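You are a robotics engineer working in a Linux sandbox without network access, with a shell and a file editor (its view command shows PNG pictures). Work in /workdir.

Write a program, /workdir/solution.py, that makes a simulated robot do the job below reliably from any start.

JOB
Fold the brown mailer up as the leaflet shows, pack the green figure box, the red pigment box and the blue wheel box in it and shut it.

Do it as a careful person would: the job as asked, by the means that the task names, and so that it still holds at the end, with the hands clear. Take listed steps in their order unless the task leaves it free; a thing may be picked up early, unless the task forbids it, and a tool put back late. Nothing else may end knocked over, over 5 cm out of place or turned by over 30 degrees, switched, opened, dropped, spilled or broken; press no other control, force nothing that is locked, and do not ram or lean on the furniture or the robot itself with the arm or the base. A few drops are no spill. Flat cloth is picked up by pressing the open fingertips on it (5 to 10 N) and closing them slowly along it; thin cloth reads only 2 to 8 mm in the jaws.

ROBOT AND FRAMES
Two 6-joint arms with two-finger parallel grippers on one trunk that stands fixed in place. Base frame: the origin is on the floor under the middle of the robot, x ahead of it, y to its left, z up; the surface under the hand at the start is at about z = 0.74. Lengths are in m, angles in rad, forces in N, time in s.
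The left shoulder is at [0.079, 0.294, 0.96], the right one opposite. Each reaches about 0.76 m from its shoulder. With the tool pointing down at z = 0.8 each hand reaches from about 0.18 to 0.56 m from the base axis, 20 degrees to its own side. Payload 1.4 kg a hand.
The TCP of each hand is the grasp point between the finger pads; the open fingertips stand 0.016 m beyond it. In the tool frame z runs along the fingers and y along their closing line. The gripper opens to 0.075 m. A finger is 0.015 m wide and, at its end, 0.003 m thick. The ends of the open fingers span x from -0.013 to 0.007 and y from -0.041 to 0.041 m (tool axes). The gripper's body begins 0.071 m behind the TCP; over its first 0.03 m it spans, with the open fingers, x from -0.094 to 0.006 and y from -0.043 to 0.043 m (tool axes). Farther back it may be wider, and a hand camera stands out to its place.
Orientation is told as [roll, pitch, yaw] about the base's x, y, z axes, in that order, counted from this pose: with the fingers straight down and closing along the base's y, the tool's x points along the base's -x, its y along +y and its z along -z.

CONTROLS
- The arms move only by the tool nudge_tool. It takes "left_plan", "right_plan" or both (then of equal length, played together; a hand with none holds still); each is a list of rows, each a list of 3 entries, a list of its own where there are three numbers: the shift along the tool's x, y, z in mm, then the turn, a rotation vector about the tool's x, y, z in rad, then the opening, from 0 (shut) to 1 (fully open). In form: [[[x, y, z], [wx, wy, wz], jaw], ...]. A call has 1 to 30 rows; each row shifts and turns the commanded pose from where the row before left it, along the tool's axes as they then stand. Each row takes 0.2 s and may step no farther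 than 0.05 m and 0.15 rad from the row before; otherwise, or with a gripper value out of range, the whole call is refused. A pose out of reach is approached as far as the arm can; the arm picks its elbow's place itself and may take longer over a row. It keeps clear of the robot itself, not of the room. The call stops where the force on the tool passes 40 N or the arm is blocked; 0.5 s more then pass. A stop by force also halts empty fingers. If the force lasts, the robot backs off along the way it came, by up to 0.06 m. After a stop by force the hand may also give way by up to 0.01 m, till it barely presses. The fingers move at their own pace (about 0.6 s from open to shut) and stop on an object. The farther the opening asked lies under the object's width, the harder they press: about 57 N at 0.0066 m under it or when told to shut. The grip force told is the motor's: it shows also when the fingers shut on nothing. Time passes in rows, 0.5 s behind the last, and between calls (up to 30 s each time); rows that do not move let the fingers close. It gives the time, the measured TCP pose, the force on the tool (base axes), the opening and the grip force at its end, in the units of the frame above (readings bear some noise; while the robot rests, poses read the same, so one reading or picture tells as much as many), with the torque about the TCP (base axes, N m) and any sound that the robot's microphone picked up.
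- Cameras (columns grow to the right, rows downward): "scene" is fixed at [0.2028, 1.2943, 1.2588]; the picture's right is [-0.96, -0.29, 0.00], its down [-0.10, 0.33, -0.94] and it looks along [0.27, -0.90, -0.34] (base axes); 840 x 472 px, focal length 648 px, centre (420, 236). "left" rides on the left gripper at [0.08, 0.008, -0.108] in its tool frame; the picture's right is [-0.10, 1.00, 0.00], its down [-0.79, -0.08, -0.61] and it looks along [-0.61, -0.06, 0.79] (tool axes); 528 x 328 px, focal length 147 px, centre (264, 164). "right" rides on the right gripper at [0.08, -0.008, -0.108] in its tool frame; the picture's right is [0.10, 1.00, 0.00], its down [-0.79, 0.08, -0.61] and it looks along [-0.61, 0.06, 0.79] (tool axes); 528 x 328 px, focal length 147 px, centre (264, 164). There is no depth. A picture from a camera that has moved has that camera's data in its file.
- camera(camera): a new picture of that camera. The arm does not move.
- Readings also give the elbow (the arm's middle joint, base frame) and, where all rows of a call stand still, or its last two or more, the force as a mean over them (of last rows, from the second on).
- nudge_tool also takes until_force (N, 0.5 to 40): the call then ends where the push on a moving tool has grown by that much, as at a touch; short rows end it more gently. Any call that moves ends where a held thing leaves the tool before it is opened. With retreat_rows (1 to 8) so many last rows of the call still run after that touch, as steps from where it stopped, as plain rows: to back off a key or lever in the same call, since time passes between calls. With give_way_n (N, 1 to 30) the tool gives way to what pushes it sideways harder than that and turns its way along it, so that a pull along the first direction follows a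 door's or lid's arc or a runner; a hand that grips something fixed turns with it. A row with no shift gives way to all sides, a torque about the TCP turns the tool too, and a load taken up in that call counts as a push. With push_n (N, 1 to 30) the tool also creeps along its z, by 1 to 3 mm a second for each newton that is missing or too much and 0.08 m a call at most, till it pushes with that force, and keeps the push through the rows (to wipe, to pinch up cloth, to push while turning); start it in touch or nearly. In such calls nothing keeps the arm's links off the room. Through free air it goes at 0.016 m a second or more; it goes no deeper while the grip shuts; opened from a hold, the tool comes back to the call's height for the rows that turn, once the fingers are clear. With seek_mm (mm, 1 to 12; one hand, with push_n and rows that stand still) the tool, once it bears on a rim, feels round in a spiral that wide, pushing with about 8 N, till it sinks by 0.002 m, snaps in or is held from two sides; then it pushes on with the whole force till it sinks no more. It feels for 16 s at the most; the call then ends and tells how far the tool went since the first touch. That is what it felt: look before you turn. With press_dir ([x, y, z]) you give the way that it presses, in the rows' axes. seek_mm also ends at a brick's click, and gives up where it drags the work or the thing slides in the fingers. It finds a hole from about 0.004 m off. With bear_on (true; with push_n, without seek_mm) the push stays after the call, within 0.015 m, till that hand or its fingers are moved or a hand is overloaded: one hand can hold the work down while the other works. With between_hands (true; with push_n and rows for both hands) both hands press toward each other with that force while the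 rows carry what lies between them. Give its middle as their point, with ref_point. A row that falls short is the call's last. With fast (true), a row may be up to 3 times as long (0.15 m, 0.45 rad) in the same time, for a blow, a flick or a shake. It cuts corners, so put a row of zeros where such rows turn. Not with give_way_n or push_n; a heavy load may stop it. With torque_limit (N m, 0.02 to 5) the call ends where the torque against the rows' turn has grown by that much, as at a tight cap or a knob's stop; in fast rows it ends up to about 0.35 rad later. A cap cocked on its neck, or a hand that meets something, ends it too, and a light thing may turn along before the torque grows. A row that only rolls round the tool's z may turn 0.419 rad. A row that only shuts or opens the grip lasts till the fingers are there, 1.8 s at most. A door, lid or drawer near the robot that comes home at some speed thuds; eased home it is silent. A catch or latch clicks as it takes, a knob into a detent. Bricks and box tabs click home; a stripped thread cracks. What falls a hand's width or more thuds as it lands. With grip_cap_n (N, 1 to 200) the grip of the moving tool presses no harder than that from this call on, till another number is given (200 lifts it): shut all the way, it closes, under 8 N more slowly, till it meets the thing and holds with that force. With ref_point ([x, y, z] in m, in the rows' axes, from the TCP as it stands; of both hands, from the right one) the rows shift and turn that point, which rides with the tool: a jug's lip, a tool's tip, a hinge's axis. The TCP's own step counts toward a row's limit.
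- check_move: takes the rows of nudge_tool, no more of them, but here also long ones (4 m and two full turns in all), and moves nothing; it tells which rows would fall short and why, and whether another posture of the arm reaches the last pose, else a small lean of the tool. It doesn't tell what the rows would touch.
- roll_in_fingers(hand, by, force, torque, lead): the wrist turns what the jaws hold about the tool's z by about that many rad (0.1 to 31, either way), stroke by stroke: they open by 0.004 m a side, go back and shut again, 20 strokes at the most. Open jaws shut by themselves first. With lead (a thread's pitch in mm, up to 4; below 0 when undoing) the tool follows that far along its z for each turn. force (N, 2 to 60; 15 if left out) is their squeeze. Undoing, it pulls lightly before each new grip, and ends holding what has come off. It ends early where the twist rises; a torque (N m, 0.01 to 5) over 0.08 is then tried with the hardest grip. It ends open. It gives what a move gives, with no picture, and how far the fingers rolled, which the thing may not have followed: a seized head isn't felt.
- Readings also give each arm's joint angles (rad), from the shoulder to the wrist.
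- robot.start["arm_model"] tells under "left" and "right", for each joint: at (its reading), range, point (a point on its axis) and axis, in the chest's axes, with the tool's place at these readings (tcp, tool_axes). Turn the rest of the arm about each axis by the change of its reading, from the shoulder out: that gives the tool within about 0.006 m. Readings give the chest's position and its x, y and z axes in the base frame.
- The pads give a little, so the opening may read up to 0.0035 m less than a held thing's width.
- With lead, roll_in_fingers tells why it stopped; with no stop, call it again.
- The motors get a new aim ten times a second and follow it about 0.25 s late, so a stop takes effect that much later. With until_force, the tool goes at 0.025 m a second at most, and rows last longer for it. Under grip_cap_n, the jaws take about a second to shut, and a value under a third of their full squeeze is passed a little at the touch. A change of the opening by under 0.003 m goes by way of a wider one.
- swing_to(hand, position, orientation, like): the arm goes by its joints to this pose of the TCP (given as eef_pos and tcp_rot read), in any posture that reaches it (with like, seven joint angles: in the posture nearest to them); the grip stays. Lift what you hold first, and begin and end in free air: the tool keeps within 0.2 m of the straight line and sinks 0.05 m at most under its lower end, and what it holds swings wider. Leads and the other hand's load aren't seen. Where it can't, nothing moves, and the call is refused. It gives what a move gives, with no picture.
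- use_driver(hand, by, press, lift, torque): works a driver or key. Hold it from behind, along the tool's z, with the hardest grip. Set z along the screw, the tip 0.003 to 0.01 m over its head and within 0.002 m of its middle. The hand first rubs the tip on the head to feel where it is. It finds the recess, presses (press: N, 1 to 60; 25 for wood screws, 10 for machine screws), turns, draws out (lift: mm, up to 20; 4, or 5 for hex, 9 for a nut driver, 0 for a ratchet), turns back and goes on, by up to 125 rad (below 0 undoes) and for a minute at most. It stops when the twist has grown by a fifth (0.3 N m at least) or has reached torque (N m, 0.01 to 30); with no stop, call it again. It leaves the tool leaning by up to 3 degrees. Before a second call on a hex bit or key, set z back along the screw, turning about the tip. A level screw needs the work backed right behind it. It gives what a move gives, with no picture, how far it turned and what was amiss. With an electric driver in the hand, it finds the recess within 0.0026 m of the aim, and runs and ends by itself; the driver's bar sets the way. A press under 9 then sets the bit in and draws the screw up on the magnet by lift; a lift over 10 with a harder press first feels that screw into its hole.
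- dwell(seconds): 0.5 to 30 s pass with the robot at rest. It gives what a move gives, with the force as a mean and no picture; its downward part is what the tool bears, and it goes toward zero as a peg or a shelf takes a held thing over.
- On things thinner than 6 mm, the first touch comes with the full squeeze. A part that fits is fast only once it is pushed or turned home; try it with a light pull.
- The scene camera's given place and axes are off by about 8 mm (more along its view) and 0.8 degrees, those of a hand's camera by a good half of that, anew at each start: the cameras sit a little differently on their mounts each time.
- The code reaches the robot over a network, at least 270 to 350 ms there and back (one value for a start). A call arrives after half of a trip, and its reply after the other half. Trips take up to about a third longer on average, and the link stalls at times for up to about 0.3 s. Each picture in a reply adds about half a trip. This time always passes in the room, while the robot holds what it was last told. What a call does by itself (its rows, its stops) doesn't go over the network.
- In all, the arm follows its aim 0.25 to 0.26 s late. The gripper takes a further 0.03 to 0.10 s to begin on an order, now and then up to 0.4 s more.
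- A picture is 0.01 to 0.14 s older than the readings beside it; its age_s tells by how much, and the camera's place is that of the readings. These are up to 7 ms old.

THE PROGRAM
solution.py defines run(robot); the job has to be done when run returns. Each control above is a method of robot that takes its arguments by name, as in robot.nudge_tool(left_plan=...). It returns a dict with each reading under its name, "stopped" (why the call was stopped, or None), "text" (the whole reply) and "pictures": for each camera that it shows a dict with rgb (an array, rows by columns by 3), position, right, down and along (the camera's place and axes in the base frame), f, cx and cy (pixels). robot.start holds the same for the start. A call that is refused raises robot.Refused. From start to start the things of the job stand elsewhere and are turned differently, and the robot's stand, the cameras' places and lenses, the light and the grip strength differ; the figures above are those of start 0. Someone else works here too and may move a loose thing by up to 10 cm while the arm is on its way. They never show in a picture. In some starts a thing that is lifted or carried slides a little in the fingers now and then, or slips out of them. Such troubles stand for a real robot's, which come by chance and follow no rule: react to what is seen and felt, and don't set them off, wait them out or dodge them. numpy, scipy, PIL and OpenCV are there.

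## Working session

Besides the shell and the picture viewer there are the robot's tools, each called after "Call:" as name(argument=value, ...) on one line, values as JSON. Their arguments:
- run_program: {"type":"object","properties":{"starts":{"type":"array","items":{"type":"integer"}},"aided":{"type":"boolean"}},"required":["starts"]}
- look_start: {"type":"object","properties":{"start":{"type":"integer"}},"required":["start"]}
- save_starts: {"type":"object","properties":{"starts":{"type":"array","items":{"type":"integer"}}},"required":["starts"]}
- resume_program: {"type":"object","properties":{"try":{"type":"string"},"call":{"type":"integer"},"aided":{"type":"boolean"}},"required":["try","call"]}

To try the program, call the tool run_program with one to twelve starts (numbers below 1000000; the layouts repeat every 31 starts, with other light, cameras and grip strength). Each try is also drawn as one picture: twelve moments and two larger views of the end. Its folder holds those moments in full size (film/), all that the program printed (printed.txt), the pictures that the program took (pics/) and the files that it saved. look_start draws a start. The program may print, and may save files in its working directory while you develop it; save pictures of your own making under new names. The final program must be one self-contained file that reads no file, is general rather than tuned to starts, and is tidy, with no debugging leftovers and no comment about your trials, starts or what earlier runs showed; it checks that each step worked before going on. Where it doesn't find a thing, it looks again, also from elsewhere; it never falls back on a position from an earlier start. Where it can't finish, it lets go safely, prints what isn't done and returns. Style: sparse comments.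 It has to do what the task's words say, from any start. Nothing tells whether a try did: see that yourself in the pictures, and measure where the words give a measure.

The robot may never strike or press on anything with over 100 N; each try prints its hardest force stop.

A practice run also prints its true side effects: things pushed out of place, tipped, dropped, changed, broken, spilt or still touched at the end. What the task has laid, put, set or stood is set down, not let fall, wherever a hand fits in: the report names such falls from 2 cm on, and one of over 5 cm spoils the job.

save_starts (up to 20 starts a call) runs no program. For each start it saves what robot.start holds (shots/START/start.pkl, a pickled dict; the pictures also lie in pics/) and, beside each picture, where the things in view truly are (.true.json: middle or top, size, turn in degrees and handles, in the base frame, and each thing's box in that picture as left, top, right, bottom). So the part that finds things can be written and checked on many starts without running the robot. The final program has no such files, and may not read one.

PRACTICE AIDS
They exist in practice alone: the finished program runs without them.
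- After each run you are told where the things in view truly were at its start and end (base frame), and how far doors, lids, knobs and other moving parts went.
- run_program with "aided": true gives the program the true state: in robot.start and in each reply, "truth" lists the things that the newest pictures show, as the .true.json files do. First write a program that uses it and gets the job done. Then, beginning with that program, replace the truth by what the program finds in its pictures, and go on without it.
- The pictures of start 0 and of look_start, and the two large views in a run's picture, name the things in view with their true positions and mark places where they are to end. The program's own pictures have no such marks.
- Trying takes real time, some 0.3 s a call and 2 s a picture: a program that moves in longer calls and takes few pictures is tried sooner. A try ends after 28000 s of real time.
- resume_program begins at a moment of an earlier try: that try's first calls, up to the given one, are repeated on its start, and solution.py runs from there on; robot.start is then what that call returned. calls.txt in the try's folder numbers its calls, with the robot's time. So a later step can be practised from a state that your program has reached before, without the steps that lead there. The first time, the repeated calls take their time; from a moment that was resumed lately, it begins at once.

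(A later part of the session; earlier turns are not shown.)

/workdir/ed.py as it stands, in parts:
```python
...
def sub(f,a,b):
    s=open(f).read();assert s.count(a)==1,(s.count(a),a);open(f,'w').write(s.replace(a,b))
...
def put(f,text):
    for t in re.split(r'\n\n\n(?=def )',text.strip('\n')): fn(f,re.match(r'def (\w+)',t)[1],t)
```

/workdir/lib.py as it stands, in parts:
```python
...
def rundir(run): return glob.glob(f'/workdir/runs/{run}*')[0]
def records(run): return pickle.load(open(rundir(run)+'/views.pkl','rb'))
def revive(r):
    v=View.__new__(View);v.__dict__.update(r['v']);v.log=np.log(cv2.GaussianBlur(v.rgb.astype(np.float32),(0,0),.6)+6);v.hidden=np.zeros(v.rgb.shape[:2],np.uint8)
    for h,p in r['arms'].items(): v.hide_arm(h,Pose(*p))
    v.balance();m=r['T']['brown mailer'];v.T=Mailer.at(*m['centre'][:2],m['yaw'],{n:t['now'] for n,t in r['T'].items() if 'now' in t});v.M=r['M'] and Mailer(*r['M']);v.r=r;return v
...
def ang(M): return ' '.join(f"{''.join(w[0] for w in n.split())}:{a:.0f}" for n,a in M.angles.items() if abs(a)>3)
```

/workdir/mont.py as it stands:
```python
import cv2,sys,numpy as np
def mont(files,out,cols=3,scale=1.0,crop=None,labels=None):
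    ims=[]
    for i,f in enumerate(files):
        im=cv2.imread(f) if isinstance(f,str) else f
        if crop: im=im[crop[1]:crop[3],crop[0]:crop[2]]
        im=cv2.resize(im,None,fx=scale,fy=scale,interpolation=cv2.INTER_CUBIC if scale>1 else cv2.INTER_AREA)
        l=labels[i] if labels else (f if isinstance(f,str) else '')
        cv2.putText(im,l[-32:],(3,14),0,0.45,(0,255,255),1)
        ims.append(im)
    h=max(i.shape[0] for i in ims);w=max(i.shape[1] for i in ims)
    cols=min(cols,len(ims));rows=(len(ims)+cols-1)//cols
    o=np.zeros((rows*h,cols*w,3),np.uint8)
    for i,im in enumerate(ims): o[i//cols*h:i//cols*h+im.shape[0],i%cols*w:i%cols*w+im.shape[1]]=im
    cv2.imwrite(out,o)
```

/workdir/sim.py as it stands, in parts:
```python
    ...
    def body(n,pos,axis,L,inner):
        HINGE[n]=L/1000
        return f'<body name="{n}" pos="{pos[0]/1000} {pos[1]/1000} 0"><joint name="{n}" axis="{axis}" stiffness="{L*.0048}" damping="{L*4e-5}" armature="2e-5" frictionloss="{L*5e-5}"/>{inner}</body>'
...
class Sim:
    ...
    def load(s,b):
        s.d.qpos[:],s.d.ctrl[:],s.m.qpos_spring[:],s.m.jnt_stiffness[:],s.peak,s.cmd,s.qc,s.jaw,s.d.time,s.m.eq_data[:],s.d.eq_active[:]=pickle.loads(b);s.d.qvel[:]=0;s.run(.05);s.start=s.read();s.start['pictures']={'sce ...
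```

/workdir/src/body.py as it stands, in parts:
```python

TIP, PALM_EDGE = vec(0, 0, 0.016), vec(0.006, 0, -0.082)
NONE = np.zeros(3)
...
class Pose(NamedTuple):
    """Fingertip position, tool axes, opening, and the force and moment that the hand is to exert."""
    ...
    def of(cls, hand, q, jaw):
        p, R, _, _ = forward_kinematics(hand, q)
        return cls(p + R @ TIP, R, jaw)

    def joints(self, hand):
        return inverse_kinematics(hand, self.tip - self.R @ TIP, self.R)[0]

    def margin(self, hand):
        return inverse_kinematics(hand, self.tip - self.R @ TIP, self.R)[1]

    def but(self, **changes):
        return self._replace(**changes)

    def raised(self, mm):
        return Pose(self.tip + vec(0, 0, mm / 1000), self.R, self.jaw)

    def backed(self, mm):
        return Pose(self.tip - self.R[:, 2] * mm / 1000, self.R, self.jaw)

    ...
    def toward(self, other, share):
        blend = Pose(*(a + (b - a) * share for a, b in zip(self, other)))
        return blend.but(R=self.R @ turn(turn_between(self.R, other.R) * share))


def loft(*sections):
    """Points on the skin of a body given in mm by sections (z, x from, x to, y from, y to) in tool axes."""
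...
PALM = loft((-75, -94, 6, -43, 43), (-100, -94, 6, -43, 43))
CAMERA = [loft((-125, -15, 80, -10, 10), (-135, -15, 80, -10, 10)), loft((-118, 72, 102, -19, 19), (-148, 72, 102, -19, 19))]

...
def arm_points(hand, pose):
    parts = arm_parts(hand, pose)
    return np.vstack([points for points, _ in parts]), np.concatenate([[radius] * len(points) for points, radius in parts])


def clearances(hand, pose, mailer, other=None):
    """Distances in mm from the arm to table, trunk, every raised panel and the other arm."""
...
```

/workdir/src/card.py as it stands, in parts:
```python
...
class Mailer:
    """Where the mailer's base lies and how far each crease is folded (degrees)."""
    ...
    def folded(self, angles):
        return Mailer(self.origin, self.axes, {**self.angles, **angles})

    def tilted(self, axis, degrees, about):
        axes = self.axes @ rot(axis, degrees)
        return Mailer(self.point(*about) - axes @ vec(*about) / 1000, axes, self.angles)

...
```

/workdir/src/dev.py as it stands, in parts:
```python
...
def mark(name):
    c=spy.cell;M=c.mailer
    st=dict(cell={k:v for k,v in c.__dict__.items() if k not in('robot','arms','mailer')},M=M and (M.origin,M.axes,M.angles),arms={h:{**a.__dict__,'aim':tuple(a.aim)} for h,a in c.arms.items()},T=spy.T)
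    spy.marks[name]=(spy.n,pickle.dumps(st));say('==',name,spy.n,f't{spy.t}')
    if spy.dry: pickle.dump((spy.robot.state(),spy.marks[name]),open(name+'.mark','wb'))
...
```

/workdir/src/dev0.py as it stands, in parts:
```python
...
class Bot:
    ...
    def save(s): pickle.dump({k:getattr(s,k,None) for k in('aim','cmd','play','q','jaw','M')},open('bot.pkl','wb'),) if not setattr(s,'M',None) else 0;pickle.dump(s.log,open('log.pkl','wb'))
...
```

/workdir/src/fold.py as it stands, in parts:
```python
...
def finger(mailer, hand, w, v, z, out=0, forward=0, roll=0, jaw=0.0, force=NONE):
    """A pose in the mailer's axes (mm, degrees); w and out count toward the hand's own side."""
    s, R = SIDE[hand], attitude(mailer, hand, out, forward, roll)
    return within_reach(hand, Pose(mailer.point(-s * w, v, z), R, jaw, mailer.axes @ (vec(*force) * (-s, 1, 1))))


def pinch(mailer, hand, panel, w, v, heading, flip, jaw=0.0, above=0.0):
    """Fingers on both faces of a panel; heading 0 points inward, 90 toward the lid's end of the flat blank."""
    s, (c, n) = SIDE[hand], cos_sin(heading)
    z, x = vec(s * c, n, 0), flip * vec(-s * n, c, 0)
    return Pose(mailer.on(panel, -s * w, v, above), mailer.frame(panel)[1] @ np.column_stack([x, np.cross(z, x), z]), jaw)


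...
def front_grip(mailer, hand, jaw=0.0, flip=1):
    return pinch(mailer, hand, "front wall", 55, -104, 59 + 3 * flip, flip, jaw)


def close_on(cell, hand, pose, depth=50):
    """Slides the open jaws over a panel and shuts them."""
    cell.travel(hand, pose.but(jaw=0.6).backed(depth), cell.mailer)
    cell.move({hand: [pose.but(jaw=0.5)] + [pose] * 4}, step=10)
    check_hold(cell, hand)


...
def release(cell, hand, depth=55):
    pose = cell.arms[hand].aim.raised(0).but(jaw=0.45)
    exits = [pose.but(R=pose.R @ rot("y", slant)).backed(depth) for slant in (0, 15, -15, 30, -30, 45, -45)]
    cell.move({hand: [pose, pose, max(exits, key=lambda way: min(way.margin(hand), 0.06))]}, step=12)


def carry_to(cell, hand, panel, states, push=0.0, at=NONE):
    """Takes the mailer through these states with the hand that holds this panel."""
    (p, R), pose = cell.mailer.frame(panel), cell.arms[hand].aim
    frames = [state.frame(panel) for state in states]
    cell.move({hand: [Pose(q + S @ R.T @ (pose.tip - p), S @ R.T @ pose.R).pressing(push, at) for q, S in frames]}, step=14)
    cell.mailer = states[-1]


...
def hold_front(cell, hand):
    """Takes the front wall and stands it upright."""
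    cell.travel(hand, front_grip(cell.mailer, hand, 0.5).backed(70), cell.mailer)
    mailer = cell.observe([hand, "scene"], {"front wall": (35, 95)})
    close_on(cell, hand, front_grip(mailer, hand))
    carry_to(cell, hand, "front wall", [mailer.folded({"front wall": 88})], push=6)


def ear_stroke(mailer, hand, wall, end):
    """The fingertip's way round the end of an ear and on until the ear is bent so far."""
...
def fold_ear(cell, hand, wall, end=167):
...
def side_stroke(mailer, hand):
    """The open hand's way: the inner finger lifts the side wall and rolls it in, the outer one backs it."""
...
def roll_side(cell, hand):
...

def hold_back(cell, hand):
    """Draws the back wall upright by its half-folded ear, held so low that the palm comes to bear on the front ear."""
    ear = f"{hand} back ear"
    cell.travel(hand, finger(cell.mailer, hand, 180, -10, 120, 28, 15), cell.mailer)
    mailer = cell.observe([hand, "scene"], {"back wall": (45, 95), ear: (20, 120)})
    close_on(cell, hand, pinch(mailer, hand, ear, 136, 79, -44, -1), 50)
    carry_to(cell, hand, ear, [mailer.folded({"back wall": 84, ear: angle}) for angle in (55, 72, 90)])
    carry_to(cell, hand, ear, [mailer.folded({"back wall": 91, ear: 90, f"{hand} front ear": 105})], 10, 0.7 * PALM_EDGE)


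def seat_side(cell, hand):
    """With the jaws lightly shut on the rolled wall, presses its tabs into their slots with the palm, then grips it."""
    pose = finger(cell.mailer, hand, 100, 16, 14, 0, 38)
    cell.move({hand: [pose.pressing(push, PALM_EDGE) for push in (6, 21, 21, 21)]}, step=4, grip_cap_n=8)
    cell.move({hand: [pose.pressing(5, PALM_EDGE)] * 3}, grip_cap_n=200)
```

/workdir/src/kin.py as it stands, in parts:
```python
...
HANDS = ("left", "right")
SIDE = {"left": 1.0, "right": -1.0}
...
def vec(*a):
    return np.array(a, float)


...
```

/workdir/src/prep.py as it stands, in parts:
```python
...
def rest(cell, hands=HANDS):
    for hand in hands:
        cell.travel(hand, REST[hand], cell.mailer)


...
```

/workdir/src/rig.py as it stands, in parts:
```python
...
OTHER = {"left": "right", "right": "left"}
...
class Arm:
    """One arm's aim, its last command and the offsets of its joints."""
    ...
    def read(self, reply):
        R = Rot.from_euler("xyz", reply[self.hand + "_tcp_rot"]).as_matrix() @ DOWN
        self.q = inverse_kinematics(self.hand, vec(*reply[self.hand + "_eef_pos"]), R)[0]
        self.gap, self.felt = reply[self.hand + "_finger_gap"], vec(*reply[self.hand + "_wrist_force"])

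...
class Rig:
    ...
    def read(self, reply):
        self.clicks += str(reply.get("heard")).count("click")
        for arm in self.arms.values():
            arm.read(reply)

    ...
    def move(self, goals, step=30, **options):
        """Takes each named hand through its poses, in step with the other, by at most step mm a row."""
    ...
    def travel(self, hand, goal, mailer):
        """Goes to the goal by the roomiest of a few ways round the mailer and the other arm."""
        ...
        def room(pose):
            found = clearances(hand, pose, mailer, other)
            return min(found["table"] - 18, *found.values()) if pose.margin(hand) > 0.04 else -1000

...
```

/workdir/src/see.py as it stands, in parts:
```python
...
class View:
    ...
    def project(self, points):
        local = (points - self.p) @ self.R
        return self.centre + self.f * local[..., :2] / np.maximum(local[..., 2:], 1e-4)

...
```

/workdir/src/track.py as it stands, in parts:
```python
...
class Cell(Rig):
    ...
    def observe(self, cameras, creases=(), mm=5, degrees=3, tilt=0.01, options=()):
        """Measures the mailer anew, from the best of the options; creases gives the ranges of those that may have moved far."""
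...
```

```bash
cd /workdir && cat src/kin.py; cat runs/063*/log.txt; cat > /tmp/a.py <<'E'
exec(open('/workdir/lib.py').read())
st=pickle.loads(pickle.load(open(rundir('055')+'/marks.pkl','rb'))['f'][1]);M=Mailer(*st['M'])
for h in HANDS:
  for fw in (50,56,62):
    m=M.folded({'front wall':fw});g=front_grip(m,h,.6)
    print(h,fw,[(nm,round(clearances(h,p,m)['trunk'])) for nm,p in (('b0',g),('b35',g.backed(35)),('b50',g.backed(50)),('b70',g.backed(70)),('b30r50',g.backed(30).raised(50)))])
c=pickle.load(open(rundir('063')+'/calls.pkl','rb'))
for n,r,a in c: print(n,r['text'][:600])
E
python /tmp/a.py
```

```text
import re
from typing import NamedTuple

import cv2
import numpy as np
from scipy.linalg import block_diag
from scipy.spatial.distance import cdist
from scipy.spatial.transform import Rotation as Rot

HANDS = ("left", "right")
SIDE = {"left": 1.0, "right": -1.0}
DOWN = np.diag([-1.0, 1.0, -1.0])
TCP_OFFSET = np.array([0.044, 0.0, 0.1663])
JOINT_RANGE = np.array([[-2.583, 3.019], [-1.536, 2.059], [0.035, 3.054],
                        [-1.536, 1.536], [0.035, 3.107], [-2.059, 2.059]])


def vec(*a):
    return np.array(a, float)


def unit(v):
    return np.asarray(v, float) / np.linalg.norm(v)


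def cos_sin(degrees):
    return np.cos(np.radians(degrees)), np.sin(np.radians(degrees))


def turn(vector):
    return cv2.Rodrigues(vector)[0]


def turn_between(a, b):
    return Rot.from_matrix(a.T @ b).as_rotvec()


def rot(axis, degrees):
    c, s = cos_sin(degrees)
    if axis == "x":
        return np.array([[1, 0, 0], [0, c, -s], [0, s, c]])
    if axis == "y":
        return np.array([[c, 0, s], [0, 1, 0], [-s, 0, c]])
    return np.array([[c, -s, 0], [s, c, 0], [0, 0, 1]])


def inverse_kinematics(hand, p, R):
    """Joint angles for a TCP pose, and the smallest distance to a joint limit (below 0: out of reach)."""
    s = SIDE[hand]
    w = p - R @ TCP_OFFSET - vec(0.06, 0.3 * s, 0.96)
    yaw = np.arctan2(w[1], w[0])
    M = rot("z", -np.degrees(yaw)) @ R
    a = np.arctan2(M[0, 2], M[2, 2]) % (2 * np.pi)
    b = -np.arcsin(np.clip(M[1, 2], -1, 1))
    c = np.arctan2(M[1, 0], M[1, 1])
    r, z = np.hypot(w[0], w[1]) - 0.02 - 0.074 * np.sin(a), w[2] - 0.074 * np.cos(a)
    upper, fore = 0.264, 0.2523
    cos_bend = (r * r + z * z - upper ** 2 - fore ** 2) / (2 * upper * fore)
    bend = np.arccos(np.clip(cos_bend, -1, 1))
    q2 = np.arctan2(r, z) - np.arctan2(fore * np.sin(bend), upper + fore * np.cos(bend))
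    q3 = bend + 0.2403
    q = vec(-s * yaw, q2, q3, a - q2 - q3, np.pi / 2 - s * b, -s * c)
    margin = min((q - JOINT_RANGE[:, 0]).min(), (JOINT_RANGE[:, 1] - q).min(), (1 - cos_bend) * 2)
    return q, margin


def forward_kinematics(hand, q):
    """TCP position and rotation, with a point on each joint's axis and the axes."""
    s = SIDE[hand]
    d = np.degrees(q)
    Z = rot("z", -s * d[0])
    points = [vec(0.06, 0.3 * s, 0.96)]
    points.append(points[0] + Z[:, 0] * 0.02)
    for length, pitch in ((0.264, d[1]), (0.2523, d[1] + d[2] - np.degrees(0.2403)), (0.074, d[1:4].sum())):
        A = Z @ rot("y", pitch)
        points.append(points[-1] + A[:, 2] * length)
    R = A @ rot("x", s * (90 - d[4])) @ rot("z", -s * d[5])
    axes = [vec(0, 0, -s), Z[:, 1], Z[:, 1], Z[:, 1], -s * A[:, 0], -s * R[:, 2]]
    return points[-1] + R @ TCP_OFFSET, R, np.array(points + points[-1:]), np.array(axes)
start fw:53 bw:58 lbe:-12 rbe:-12 l:-30 rlw:11 M:449,20,-93,1
 TXT left hand out of reach, approached as far as the arm can: row 15 (row 15: the arm would meet the robot's body; short by 0.001 m and 0.052 rad)
TROUBLE an arm fell short ['main:1241', 'hold_front:1074', 'travel:620']
== end 193 t460.6
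left 50 [('b0', 32), ('b35', 32), ('b50', 31), ('b70', 31), ('b30r50', 54)]
left 56 [('b0', 52), ('b35', 52), ('b50', 54), ('b70', 52), ('b30r50', 71)]
left 62 [('b0', 75), ('b35', 73), ('b50', 73), ('b70', 77), ('b30r50', 94)]
right 50 [('b0', 30), ('b35', 27), ('b50', 27), ('b70', 23), ('b30r50', 46)]
right 56 [('b0', 49), ('b35', 48), ('b50', 45), ('b70', 46), ('b30r50', 66)]
right 62 [('b0', 69), ('b35', 69), ('b50', 69), ('b70', 67), ('b30r50', 86)]
193 t: 460.6
left_eef_pos: [0.3007, 0.1193, 0.8129]
left_tcp_rot: [-0.585, -0.445, 0.031]
left_wrist_force: [0.3, -0.9, -0.8]
left_moment: [0.01, 0.0, -0.01]
left_finger_gap: 0.0347
left_finger_force: 0.1
left_joint angles: [0.391, 0.099, 0.0, 2.667, -0.26, 1.206, 0.407]
left_elbow: [0.1031, 0.282, 1.223]
left hand out of reach, approached as far as the arm can: row 15 (row 15: the arm would meet the robot's body; short by 0.001 m and 0.052 rad)
right_eef_pos: [0.3581, -0.2235, 1.0]
right_tcp_rot: [-0.007, 0.021, 0.636]
right_wrist_force: [1.0, -0.3, -0.9]
right_moment: [0.05, 0.02, -0.04]
right_f
```

```bash
cd /workdir && cat > /tmp/a.py <<'E'
exec(open('/workdir/lib.py').read())
st=pickle.loads(pickle.load(open(rundir('055')+'/marks.pkl','rb'))['f'][1]);M=Mailer(*st['M'])
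print(np.degrees(st['arms']['left']['offsets']),np.degrees(st['arms']['right']['offsets']))
c=pickle.load(open(rundir('063')+'/calls.pkl','rb'))
n,r,a=c[0];A=Arm('left');A.read(r);p=A.pose
print(p.tip*1e3,clearances('left',p,M)['trunk'],(p.tip+p.R@vec(.08,.008,-.124))*1e3,np.degrees(A.q))
g=front_grip(M,'left',.5).backed(70);print(g.tip*1e3,np.degrees(g.joints('left')),(g.tip+g.R@vec(.08,.008,-.124))*1e3)
q=g.joints('left')-st['arms']['left']['offsets'];g=Pose.of('left',q,0);print(g.tip*1e3,(g.tip+g.R@vec(.08,.008,-.124))*1e3,clearances('left',g,M)['trunk'])
print(Pose(*st['arms']['left']['aim']).tip*1e3,np.degrees(Pose(*st['arms']['left']['aim']).joints('left')))
E
python /tmp/a.py; grep -h "robot's body" runs/*/log.txt | cut -c1-170 | head
```

```text
[-0.1 -1.   0.6 -0.8  1.4 -0.5] [ 0.1 -0.7  0.1 -1.5 -0.8  1.3]
[302.2 112.5 797.5] 16.7377916873681 [186.  183.7 854.6] [ 22.3   5.7 152.8 -14.9  69.1  23.3]
[334.9 119.  828. ] [ 36.2  -3.8 156.5 -15.2  83.  -62.7] [308.1 249.4 892.1]
[330.4 115.3 823.1] [307.5 246.4 887.2] 53.06629222058493
[351.8 116.  819.3] [ 10.1  14.2 151.3 -17.3  59.5  97.3]
TXT left hand out of reach, approached as far as the arm can: row 5 (row 5: the arm would meet the robot's body; short by 0.016 m and 0.0 rad)
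TXT left hand out of reach, approached as far as the arm can: row 1 (row 1: the arm would meet the robot's body; short by 0.005 m and 0.0 rad)
TXT left hand out of reach, approached as far as the arm can: row 2 (row 2: the arm would meet the robot's body; short by 0.008 m and 0.0 rad)
TXT left hand out of reach, approached as far as the arm can: row 2 (row 2: the arm would meet the robot's body; short by 0.005 m and 0.0 rad)
{'stopped': None, 'text': "left hand would fall short: row 4 (row 4: the arm would meet the robot's body; short by 0.048 m and 0.0 rad; no clear posture reaches the last 
TXT left hand out of reach, approached as far as the arm can: row 1 (row 1: the arm would meet the robot's body; short by 0.007 m and 0.017 rad)
TXT left hand out of reach, approached as far as the arm can: row 10 (row 10: the arm would meet the robot's body; short by 0.006 m and 0.07 rad)
TXT right hand out of reach, approached as far as the arm can: row 12 (row 12: the arm would meet the robot's body; short by 0.004 m and 0.035 rad)
TXT right hand out of reach, approached as far as the arm can: row 8 (row 8: the arm would meet the robot's body; short by 0.005 m and 0.035 rad)
TXT right hand out of reach, approached as far as the arm can: row 8 (row 8: the arm would meet the robot's body; short by 0.007 m and 0.052 rad)
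```

```bash
cd /workdir && python - <<'E'
from ed import *
sub('src/rig.py','min(found["table"] - 18, *found.values())','min(found["table"] - 18, 4 * (found["trunk"] - 24), *found.values())')
E
cat ed.py
cat > seq1 <<'E'
spy.quiet=1;hold_front(c,"left");fold_ear(c,"right","front");release(c,"left");hold_front(c,"right");fold_ear(c,"left","front");fold_ear(c,"left","back",120);mark("e");hold_back(c,"left");release(c,"right");fold_ear(c,"right","back");mark("i");spy.quiet=0;roll_side(c,"right");mark("u");seat_side(c,"right");assert c.clicks
mark("r");spy.quiet=1;release(c,"left");fold_ear(c,"left","back");mark("s");spy.quiet=0;roll_side(c,"left");seat_side(c,"left");release(c,"left");release(c,"right");rest(c);c.observe(["left","right","scene"])
E
./x "$(cat seq1)" -r 055:f; grep -n 'trunk"\]' src/rig.py
```

```text
import re
def sub(f,a,b):
    s=open(f).read();assert s.count(a)==1,(s.count(a),a);open(f,'w').write(s.replace(a,b))
def fn(f,name,text):
    """replace (or append) a top-level function"""
    s=open(f).read();m=re.search(rf'^def {name}\(.*?(?=^\S|\Z)',s[0:],re.S|re.M) if f'def {name}(' in s else None
    if m:
        i=m.start();j=re.search(r'\n\n\n(?=\S)|\Z',s[i:]).start()+i;s=s[:i]+text.strip('\n')+(s[j:] or '\n') if text else s[:i]+s[j+3:]
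    else: s=s.rstrip('\n')+'\n\n\n'+text.strip('\n')+'\n'
    open(f,'w').write(s)
def put(f,text):
    for t in re.split(r'\n\n\n(?=def )',text.strip('\n')): fn(f,re.match(r'def (\w+)',t)[1],t)
resume 055_start21 192
119:            return min(found["table"] - 18, 4 * (found["trunk"] - 24), *found.values()) if pose.margin(hand) > 0.04 else -1000
```

Call:
resume_program(try="055_start21", call=192, aided=true)

```text
start 21: the program ran to its end; ended at 610 s after 58 calls; force stops 0; side effects: mailer right dust is still touched; mailer left back ear is still touched; mailer right inner is still touched; mailer left front ear is still touched; picture: runs/064_start21/film.png
truly, at the start (base frame, m): brown mailer middle [0.433, 0.253, 0.741], turned -86.0 degrees; green figure box middle [0.36, -0.09, 0.748], turned -18.0 degrees; brown mailer inside top [0.437, 0.253, 0.743], turned -86.0 degrees; red pigment box middle [0.724, -0.081, 0.748], turned 67.0 degrees; blue wheel box middle [0.598, -0.004, 0.748], turned -85.0 degrees; brown mailer front wall middle [0.335, 0.246, 0.741], turned to 0.0 degrees (shut 90.0, open 0.0); brown mailer left front ear middle [0.327, 0.373, 0.741], turned to -0.0 degrees (shut 90.0, open 0.0); brown mailer right front ear middle [0.346, 0.118, 0.741], turned to -0.0 degrees (shut 90.0, open 0.0); brown mailer left outer wall middle [0.423, 0.392, 0.741], turned to 0.0 degrees (shut 90.0, open 0.0); brown mailer right outer wall middle [0.443, 0.113, 0.741], turned to 0.0 degrees (shut 90.0, open 0.0); brown mailer left wall top middle [0.42, 0.432, 0.741], turned to 0.0 degrees (shut 90.0, open 0.0); brown mailer back wall middle [0.531, 0.26, 0.741], turned to -0.0 degrees (shut 90.0, open 0.0);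 brown mailer right wall top middle [0.446, 0.073, 0.741], turned to 0.0 degrees (shut 90.0, open 0.0); brown mailer right inner wall middle [0.449, 0.034, 0.741], turned to 0.0 degrees (shut 90.0, open 0.0); brown mailer left inner wall middle [0.417, 0.471, 0.741], turned to 0.0 degrees (shut 90.0, open 0.0); brown mailer left back ear middle [0.52, 0.387, 0.741], turned to 0.0 degrees (shut 90.0, open 0.0)
truly, at the end (base frame, m): brown mailer middle [0.479, 0.031, 0.742], turned -91.0 degrees; green figure box middle [0.351, -0.327, 0.748], turned 0.0 degrees; brown mailer inside top [0.483, 0.031, 0.743], turned -91.0 degrees; red pigment box middle [0.57, -0.326, 0.748], turned 0.0 degrees; blue wheel box middle [0.459, -0.326, 0.748], turned -2.0 degrees; brown mailer left back ear middle [0.514, 0.129, 0.776], turned to 91.6 degrees (shut 90.0, open 0.0); brown mailer left outer wall middle [0.482, 0.171, 0.742], turned to 0.2 degrees (shut 90.0, open 0.0); brown mailer right lid wing middle [0.566, -0.091, 0.867], turned to 1.3 degrees (shut 90.0, open 0.0); brown mailer right wall top middle [0.477, -0.074, 0.818], turned to 18.3 degrees (shut 90.0, open 0.0); brown mailer right inner wall middle [0.477, -0.04, 0.836], turned to 49.3 degrees (shut 90.0, open 0.0); brown mailer right back ear middle [0.51, -0.07, 0.776], turned to 90.8 degrees (shut 90.0, open 0.0); brown mailer left front ear middle [0.421, 0.121, 0.785], turned to 113.6 degrees (shut 90.0, open 0.0); brown mailer right outer wall middle [0.477, -0.074, 0.778], turned to 88.1 degrees (shut 90.0, open 0.0); brown mailer left wall top middle [0.483, 0.21, 0.742], turned to 0.1 degrees (shut 90.0, open 0.0); brown mailer back wall middle [0.54, 0.029, 0.779], turned to 91.6 degrees (shut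 90.0, open 0.0); brown mailer lid middle [0.569, 0.029, 0.867], turned to -32.4 degrees (shut 90.0, open 0.0)
truly, parts that move: brown mailer front wall turns from 90 (shut) to 0 (open) degrees: 0 at the start, 0 to 88 on the way, 56 at the end; brown mailer left front ear turns from 90 (shut) to 0 (open) degrees: -0 at the start, -0 to 167.8 on the way, 113.6 at the end; brown mailer right front ear turns from 90 (shut) to 0 (open) degrees: -0 at the start, -0 to 169.1 on the way, 92.5 at the end; brown mailer left outer wall turns from 90 (shut) to 0 (open) degrees: 0 at the start, 0 to 11.6 on the way, 0.2 at the end; brown mailer right outer wall turns from 90 (shut) to 0 (open) degrees: 0 at the start, 0 to 90.4 on the way, 88.1 at the end; brown mailer left wall top turns from 90 (shut) to 0 (open) degrees: 0 at the start, 0 to 0.1 on the way, 0.1 at the end; brown mailer back wall turns from 90 (shut) to 0 (open) degrees: -0 at the start, -0 to 91.6 on the way, 91.6 at the end; brown mailer right wall top turns from 90 (shut) to 0 (open) degrees: 0 at the start, 0 to 21 on the way, 18.3 at the end
```

```bash
cd /workdir && ./lg 70
```

```text
# runs/064_start21
start fw:53 bw:58 lbe:-12 rbe:-12 l:-30 rlw:11 M:449,20,-93,1
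 est-true 1.4,6.0,0.2 bw+4 s0.93
carry_to L-56,-62,42 e-1,1,-2 F-1,-1,5 g2.1 fw:88 M:450,18,-93,1
 est-true 0.3,3.7,0.0 s0.93
fold_ear R84,-56,87 e-1,1,-1 F-1,1,-1 rfe:92
release L-86,-66,93 e-1,-1,0 F0,-1,-0 g34 fw:53 M:464,16,-95,0
 est-true -2.5,6.1,0.1 s0.94
close_on R79,-113,70 e1,-0,-1 F-0,-1,0 g46 bw:60
carry_to R54,-59,44 e-1,4,-0 F2,-1,6 g2.1 fw:87 M:465,19,-95,1
 est-true 0.8,5.6,0.3 s0.92
fold_ear L-85,-57,88 e-0,-1,-1 F-0,0,-1 lfe:91
 est-true 0.2,5.7,0.6 lwt+4 s0.91
fold_ear L-115,-10,89 e-0,1,-2 F-0,1,-1 bw:64 lbe:55
== e 226 t547.1
 est-true 0.8,5.7,0.8 lwt+3 s0.90
close_on L-121,44,31 e1,0,1 F-1,-0,-0 g2.1 rbe:-10
carry_to L-100,27,24 e0,-1,1 F-1,-1,2 g2.1 lfe:111 bw:84 lbe:90 rbe:-15
carry_to L-99,27,21 e1,2,3 F1,-0,16 g2.1 lfe:135 bw:91
 est-true 0.4,4.7,0.0 fw+10 lfe-27 lwt+4 s0.76
fold_ear R172,100,54 e0,-2,-3 F0,-2,0 fw:78 lfe:131
fold_ear R72,3,91 e-1,-1,-2 F-1,0,0 rbe:91
== i 240 t584.6
 est-true -0.5,3.4,-0.2 lwt+4 s0.88
carry_to L-105,26,21 e0,2,3 F-0,-1,8 g2.1 low:12 M:465,22,-96,11
roll_side R231,-0,-26 e-1,-0,-1 F1,1,-1 g28 row:6 rwt:3 riw:3
carry_to L-96,27,20 e1,2,2 F2,-7,12 g2.1 fw:56 lfe:113 low:1 row:20 rwt:10 riw:9 M:465,20,-95,0
roll_side R83,31,82 e-17,31,57 F4,-7,16 g9.5 row:90 rwt:21 riw:76 lbe:92 M:477,30,-91,0
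== u 249 t606.0
 TXT stopped in row 13 (right hand): the arm was blocked; the commanded pose is now the measured one
seat_side R85,85,86 e0,0,0 F1,1,2 row:88 rwt:18 riw:49 l:-32 rlw:1 M:479,31,-91,0
TROUBLE stopped in row 13 (right hand): the arm was blocked; the commanded pose is now the measured one ['main:1241', 'seat_side:1145']
== end 250 t610.0
```

```bash
cd /workdir && ls runs/064_start21/pics | tail -12; ls runs/064_start21/film; cat last.py | head -30
```

```text
270_left.json
270_left.png
271_scene.json
271_scene.png
278_right.json
278_right.png
279_scene.json
279_scene.png
284_right.json
284_right.png
285_scene.json
285_scene.png
00_454s.png
01_470s.png
02_483s.png
03_483s.png
04_503s.png
05_519s.png
06_534s.png
07_551s.png
08_569s.png
09_569s.png
10_588s.png
11_610s.png
import sys,glob,os
from mont import *
import argparse
ap=argparse.ArgumentParser();ap.add_argument('-r',default='');ap.add_argument('-c',default='scene');ap.add_argument('-s',type=float,default=1);ap.add_argument('-n',type=int,default=3);ap.add_argument('-crop',default='');ap.add_argument('-i',default='1:');ap.add_argument('-q',action='store_true');ap.add_argument('-o',default='a')
a=ap.parse_args()
d=sorted(glob.glob(f'runs/{a.r}*'),key=lambda p:int(p.split('/')[1].split('_')[0]))[-1];print(d)
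if not a.q and os.path.exists(d+'/log.txt'): print(open(d+'/log.txt').read())
fs=sorted(glob.glob(f'{d}/film/*.png')) if a.c=='film' else sorted(glob.glob(f'{d}/pics/*{a.c}.png'),key=lambda p:int(os.path.basename(p).split('_')[0]))
fs=eval(f'fs[{a.i}]') if ':' in a.i else [fs[int(i)] for i in a.i.split(',')]
mont(fs,f'v/{a.o}.png',a.n,a.s,eval(a.crop) if a.crop else None,labels=[os.path.basename(f) for f in fs])
```

```bash
cd /workdir && python - <<'E'
from PIL import Image
d='runs/064_start21/pics/'
a=Image.open(d+'279_scene.png').crop((280,90,560,300)).resize((700,525));b=Image.open(d+'278_right.png').crop((60,40,400,295)).resize((700,525))
m=Image.new('RGB',(1400,525));m.paste(a,(0,0));m.paste(b,(700,0));m.save('v/a.png')
E
```

```text
(no output)
```

View /workdir/v/a.png

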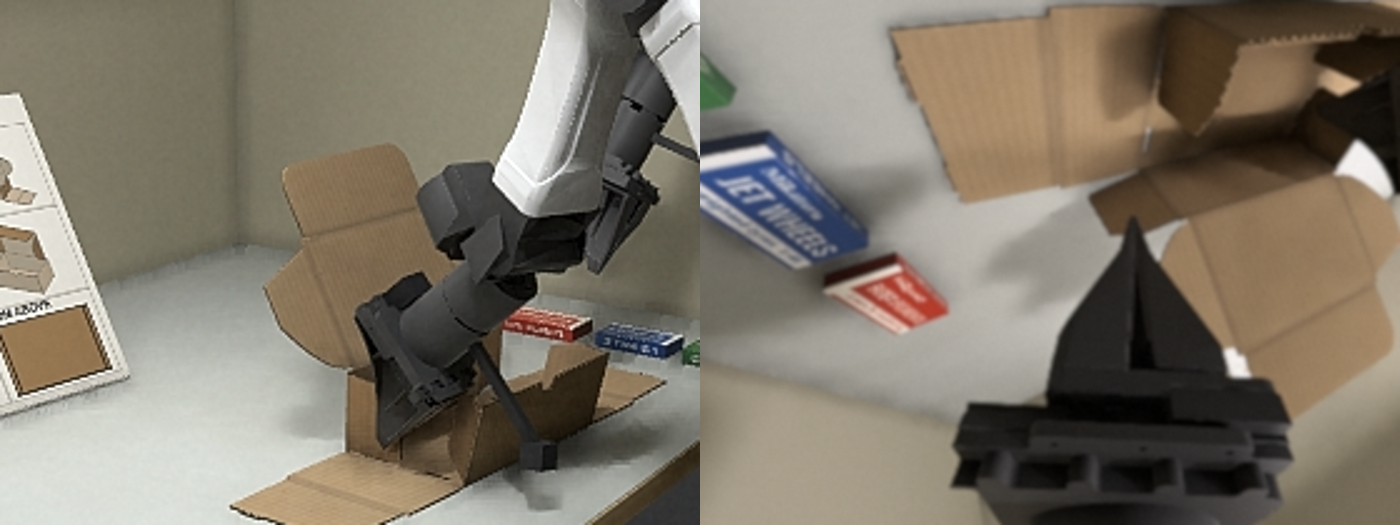

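```bash
cd /workdir
cat > /tmp/a.py <<'E'
exec(open('/workdir/lib.py').read())
R=[r for r in records('064') if r['v']['name']=='scene'];ims=[]
for r in (R[-2],R[0],R[3]):
    v=revive(r);p=Pose(*r['arms']['left']);S=5
    im=cv2.resize(v.rgb[...,::-1],None,fx=S,fy=S,interpolation=cv2.INTER_CUBIC)
    pts=np.array([(x,8*(x+44)/130,z) for x in (-20,0,20,40,60,80,100) for z in (-110,-130,-150)]+[(0,0,0)])/1000
    Q=(v.project(p.tip+pts@p.R.T)+.5)*S-.5
    for q,t in zip(Q,pts): cv2.circle(im,tuple(np.int32(q)),2,(0,255,0) if t[2]==-.13 else (0,0,255),-1)
    c=np.int32(Q[:-1].mean(0));im=cv2.copyMakeBorder(im,250,250,250,250,0);ims.append(im[c[1]+30:c[1]+470,c[0]+30:c[0]+470])
cv2.imwrite('v/a.png',np.hstack(ims))
E
python /tmp/a.py
```

```text
(no output)
```

View /workdir/v/a.png

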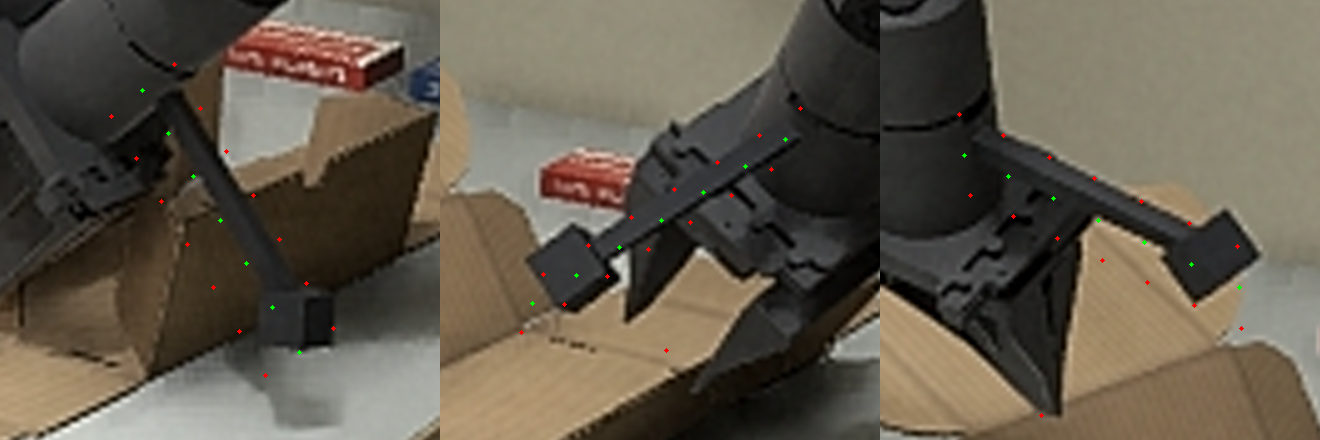

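```bash
cd /workdir && python - <<'E'
from ed import *
sub('src/body.py','CAMERA = [loft((-125, -15, 80, -10, 10), (-135, -15, 80, -10, 10)), loft((-118, 72, 102, -19, 19), (-148, 72, 102, -19, 19))]',
'''CAMERA = [loft((-135, -15, 80, -10, 10), (-148, -15, 80, -10, 10)),
          loft((-114, 82, 92, -19, 19), (-133, 68, 106, -19, 19), (-155, 82, 100, -19, 19))]''')
put('src/fold.py','''def hold_back(cell, hand):
    """Draws the back wall upright by its half-folded ear, and swings on until the camera's mount retains the front wall."""
    ear = f"{hand} back ear"
    cell.travel(hand, finger(cell.mailer, hand, 180, -10, 120, 28, 15), cell.mailer)
    mailer = cell.observe([hand, "scene"], {"back wall": (45, 95), ear: (20, 120)})
    close_on(cell, hand, pinch(mailer, hand, ear, 117, 96, -42, -1), 60)
    carry_to(cell, hand, ear, [mailer.folded({"back wall": wall, ear: angle}) for wall, angle in ((78, 55), (84, 75), (89, 95), (89, 112))], 3)
''')
E
cat > /tmp/a.py <<'E'
exec(open('/workdir/lib.py').read())
st=pickle.loads(pickle.load(open(rundir('064')+'/marks.pkl','rb'))['e'][1]);M=Mailer(*st['M']);print(ang(M));o=Pose(*st['arms']['right']['aim'])
for w,e in ((64,55),(78,55),(81,65),(84,75),(87,85),(89,95),(89,105),(89,112),(89,120),(89,125),(89,130)):
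    m=M.folded({'back wall':w,'left back ear':e});p=pinch(m,'left','left back ear',117,96,-42,-1)
    d=clearances('left',p,m,arm_points('right',o));cam=(p.tip+p.R@vec(.08,.008,-.124)-m.origin)@m.axes*1e3
    print(w,e,round(p.margin('left'),2),cam,{''.join(x[0] for x in k.split()):round(v) for k,v in d.items() if v<20})
E
python /tmp/a.py
```

```text
fw:88 bw:61 l:-30 lfe:91 lbe:62 lwt:4 rfe:91 rbe:-12 rlw:10
64 55 0.96 [-199.8  -28.9  110.1] {'bw': 14, 'l': 18, 'lbe': 0, 'llw': 15}
78 55 1.19 [-199.8  -52.5   85. ] {'bw': 14, 'l': 18, 'lbe': 0, 'llw': 15}
81 65 1.17 [-175.9  -71.9   81.4] {'bw': 14, 'l': 19, 'lbe': 0, 'llw': 18}
84 75 1.09 [-149.7  -86.8   75.4] {'bw': 14, 'l': 18, 'lfe': 18, 'lbe': 0, 'llw': 19}
87 85 1.04 [-122.   -96.8   67.9] {'bw': 14, 'l': 18, 'lfe': 17, 'lbe': 0, 'llw': 20}
89 95 1.05 [ -93.6 -100.4   62.4] {'bw': 14, 'l': 17, 'lfe': 14, 'lbe': 0, 'llw': 18}
89 105 1.04 [-65.4 -96.9  62.3] {'bw': 13, 'l': 15, 'lfe': 13, 'lbe': 0, 'llw': 16}
89 112 0.95 [-46.2 -91.5  62.2] {'fw': 13, 'bw': 12, 'l': 14, 'lfe': 13, 'lbe': 0, 'llw': 14, 'oa': 8}
89 120 0.86 [-25.3 -82.5  62. ] {'fw': 1, 'bw': 11, 'l': 12, 'lfe': 15, 'lbe': 0, 'llw': 12, 'oa': -5}
89 125 0.81 [-12.9 -75.5  61.9] {'fw': 1, 'bw': 10, 'l': 10, 'lfe': 17, 'lbe': 0, 'llw': 12, 'oa': -9}
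89 130 0.78 [ -1.2 -67.4  61.8] {'fw': 0, 'bw': 9, 'l': 9, 'lbe': 0, 'llw': 12, 'oa': -14}
```

```bash
cd /workdir && ./x 'hold_back(c,"left");release(c,"right");rest(c,["right"]);mark("h")
for e in (114,117,120,123): carry_to(c,"left","left back ear",[c.mailer.folded({"left back ear":e})],3);c.picture("scene");say(e,spy.changes());mark(str(e))' -r 064:e
```

```text
resume 064_start21 226
```

Call:
resume_program(try="064_start21", call=226, aided=true)

```text
start 21: the program ran to its end; ended at 573 s after 16 calls; force stops 0; side effects: mailer front is still touched; mailer left back ear is still touched; picture: runs/065_start21/film.png
truly, at the start (base frame, m): brown mailer middle [0.433, 0.253, 0.741], turned -86.0 degrees; green figure box middle [0.36, -0.09, 0.748], turned -18.0 degrees; brown mailer inside top [0.437, 0.253, 0.743], turned -86.0 degrees; red pigment box middle [0.724, -0.081, 0.748], turned 67.0 degrees; blue wheel box middle [0.598, -0.004, 0.748], turned -85.0 degrees; brown mailer front wall middle [0.335, 0.246, 0.741], turned to 0.0 degrees (shut 90.0, open 0.0); brown mailer left front ear middle [0.327, 0.373, 0.741], turned to -0.0 degrees (shut 90.0, open 0.0); brown mailer right front ear middle [0.346, 0.118, 0.741], turned to -0.0 degrees (shut 90.0, open 0.0); brown mailer left outer wall middle [0.423, 0.392, 0.741], turned to 0.0 degrees (shut 90.0, open 0.0); brown mailer right outer wall middle [0.443, 0.113, 0.741], turned to 0.0 degrees (shut 90.0, open 0.0); brown mailer left wall top middle [0.42, 0.432, 0.741], turned to 0.0 degrees (shut 90.0, open 0.0); brown mailer back wall middle [0.531, 0.26, 0.741], turned to -0.0 degrees (shut 90.0, open 0.0); brown mailer right wall top middle [0.446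, 0.073, 0.741], turned to 0.0 degrees (shut 90.0, open 0.0); brown mailer right inner wall middle [0.449, 0.034, 0.741], turned to 0.0 degrees (shut 90.0, open 0.0); brown mailer left inner wall middle [0.417, 0.471, 0.741], turned to 0.0 degrees (shut 90.0, open 0.0); brown mailer left back ear middle [0.52, 0.387, 0.741], turned to 0.0 degrees (shut 90.0, open 0.0)
truly, at the end (base frame, m): brown mailer middle [0.489, 0.007, 0.742], turned -82.0 degrees; green figure box middle [0.351, -0.327, 0.748], turned 0.0 degrees; brown mailer inside top [0.493, 0.007, 0.743], turned -82.0 degrees; red pigment box middle [0.57, -0.326, 0.748], turned 0.0 degrees; blue wheel box middle [0.459, -0.326, 0.748], turned -2.0 degrees; brown mailer left back ear middle [0.513, 0.101, 0.777], turned to 110.2 degrees (shut 90.0, open 0.0); brown mailer left outer wall middle [0.47, 0.146, 0.742], turned to 0.1 degrees (shut 90.0, open 0.0); brown mailer left front ear middle [0.424, 0.099, 0.785], turned to 90.6 degrees (shut 90.0, open 0.0); brown mailer back wall middle [0.551, 0.015, 0.778], turned to 88.8 degrees (shut 90.0, open 0.0); brown mailer left lid wing middle [0.567, 0.138, 0.866], turned to 0.1 degrees (shut 90.0, open 0.0); brown mailer left wall top middle [0.465, 0.185, 0.742], turned to 0.1 degrees (shut 90.0, open 0.0); brown mailer lid middle [0.583, 0.02, 0.866], turned to -30.5 degrees (shut 90.0, open 0.0); brown mailer left inner wall middle [0.459, 0.224, 0.742], turned to -0.1 degrees (shut 90.0, open 0.0); brown mailer front wall middle [0.412, -0.004, 0.774], turned to 64.0 degrees (shut 90.0, open 0.0); brown mailer right front ear middle [0.451, -0.098, 0.785], turned to 91.3 degrees (shut 90.0, open 0.0); brown mailer tuck flap middle [0.631, 0.026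, 0.944], turned to 0.1 degrees (shut 90.0, open 0.0)
truly, parts that move: brown mailer front wall turns from 90 (shut) to 0 (open) degrees: 0 at the start, 0 to 88 on the way, 64 at the end; brown mailer left front ear turns from 90 (shut) to 0 (open) degrees: -0 at the start, -0 to 167.8 on the way, 90.6 at the end; brown mailer right front ear turns from 90 (shut) to 0 (open) degrees: -0 at the start, -0 to 169.1 on the way, 91.3 at the end; brown mailer left outer wall turns from 90 (shut) to 0 (open) degrees: 0 at the start, 0 to 0.5 on the way, 0.1 at the end; brown mailer right outer wall turns from 90 (shut) to 0 (open) degrees: 0 at the start, 0 to 0.1 on the way, 0.1 at the end; brown mailer left wall top turns from 90 (shut) to 0 (open) degrees: 0 at the start, 0 to 0.1 on the way, 0.1 at the end; brown mailer back wall turns from 90 (shut) to 0 (open) degrees: -0 at the start, -0 to 88.8 on the way, 88.8 at the end; brown mailer right wall top turns from 90 (shut) to 0 (open) degrees: 0 at the start, 0 to 0 on the way, -0 at the end
```

```bash
cd /workdir && ./lg 70
```

```text
# runs/065_start21
start fw:87 lfe:91 rfe:91 bw:64 lbe:55 rbe:-12 l:-30 rlw:11 M:465,19,-95,0
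 est-true 0.8,5.7,0.8 lwt+4 s0.90
close_on L-110,64,39 e1,-0,1 F-1,-1,-1 g2.1 
carry_to L-92,45,37 e1,-1,1 F-1,-1,4 g2.1 bw:88 lbe:112
release R83,-70,92 e-0,-0,-1 F-1,1,-1 g34 fw:63 lbe:109 M:471,16,-92,0
== h 234 t566.7
carry_to L-92,46,38 e1,-0,2 F-2,-2,5 g2.1 M:474,14,-90,0
114 
== 114 236 t567.7
carry_to L-91,46,37 e1,-0,1 F-1,-2,5 g2.1 M:478,12,-88,0
117 
== 117 238 t569.3
carry_to L-90,47,38 e1,0,1 F0,-1,4 g2.1 M:483,9,-85,0
120 
== 120 240 t570.9
carry_to L-90,48,38 e0,1,2 F0,-1,3 g2.1 M:489,7,-82,0
123 
== 123 242 t572.5
== end 242 t572.5
```

```bash
cd /workdir
python - <<'E'
from ed import *
sub('src/body.py','TIP, PALM_EDGE = vec(0, 0, 0.016), vec(0.006, 0, -0.082)','TIP, PALM_EDGE, CAMERA_MOUNT = vec(0, 0, 0.016), vec(0.006, 0, -0.082), vec(0.06, 0, -0.136)')
sub('src/fold.py','"front wall", 55, -104,','"front wall", 60 + 5 * flip, -104,')
put('src/fold.py','''def hold_back(cell, hand):
    """Draws the back wall upright by its ear, and swings on until the camera's mount rests on the front wall and keeps it up."""
    ear = f"{hand} back ear"
    mailer = look_from_side(cell, hand, {"back wall": (45, 95), ear: (60, 120), f"{hand} outer wall": (0, 60)})
    close_on(cell, hand, pinch(mailer, hand, ear, 115, 91, -42, -1), 70)
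    carry_to(cell, hand, ear, [mailer.folded({"back wall": wall, ear: angle}) for wall, angle in ((76, 100), (83, 112), (87, 122))])
    carry_to(cell, hand, ear, [mailer.folded({"back wall": 91, ear: 122})], 12, 0.7 * CAMERA_MOUNT)


def look_from_side(cell, hand, creases):
    cell.travel(hand, finger(cell.mailer, hand, 180, -10, 130, 28, 15), cell.mailer)
    return cell.observe([hand, "scene"], creases)


def fold_ear(cell, hand, wall):
    ear = f"{hand} {wall} ear"
    stroke = ear_stroke(look_from_side(cell, hand, {ear: (-50, 120)}), hand, wall, 167)
    cell.travel(hand, stroke[0].raised(25), cell.mailer)
    cell.move({hand: stroke + [stroke[-1].raised(0), stroke[-2].backed(55)]}, step=10)
    cell.mailer = cell.mailer.folded({ear: 90})


def raise_side(cell, hand):
    """The other hand tips the mailer so that this one gets a finger under the side wall and bends it up."""
    holder, s = OTHER[hand], SIDE[hand]
    mailer = look_from_side(cell, hand, {f"{hand} back ear": (30, 130), f"{hand} front ear": (30, 130)})
    stroke = side_stroke(mailer, hand)
    cell.travel(hand, stroke[0].but(tip=stroke[0].tip + mailer.axes @ (-0.04 * s, 0, 0.02)), mailer)
    carry_to(cell, holder, "base", [mailer.tilted("y", 12 * s, (103 * s, 0, 0))], 3)
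    cell.move({hand: [stroke[0], stroke[0].toward(stroke[1], 0.6)]}, step=10)
    carry_to(cell, holder, "base", [mailer], 10)
    cell.move({hand: stroke[1:4] + [stroke[2], stroke[1].backed(35)]}, step=12)
    cell.mailer = mailer.folded({f"{hand} outer wall": 40})


def roll_side(cell, hand):
    mailer = cell.mailer
    cell.travel(hand, side_stroke(mailer, hand)[1].backed(60).raised(40), mailer)
    mailer = cell.observe([hand, "scene"], {f"{hand} outer wall": (10, 60)})
    stroke = side_stroke(mailer, hand)
    under = stroke[0].toward(stroke[1], 0.5)
    cell.travel(hand, under.but(tip=under.tip + mailer.axes @ (-0.03 * SIDE[hand], 0, 0.01)), mailer)
    cell.move({hand: [under] + stroke[1:] + stroke[-1:]}, step=7)
    cell.mailer = mailer.folded({f"{hand} {panel}": 90 for panel in ("outer wall", "wall top", "inner wall", "front ear", "back ear")})
''')
E
cat > seq1 <<'E'
spy.quiet=1;hold_front(c,"left");fold_ear(c,"right","front");fold_ear(c,"right","back");mark("a");raise_side(c,"right");release(c,"left");hold_front(c,"right");fold_ear(c,"left","front");fold_ear(c,"left","back");mark("e");spy.quiet=0;hold_back(c,"left");release(c,"right");mark("i");roll_side(c,"right");mark("u");seat_side(c,"right");assert c.clicks
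E
./x "$(cat seq1)" -r 055:f
```

```text
resume 055_start21 192
```

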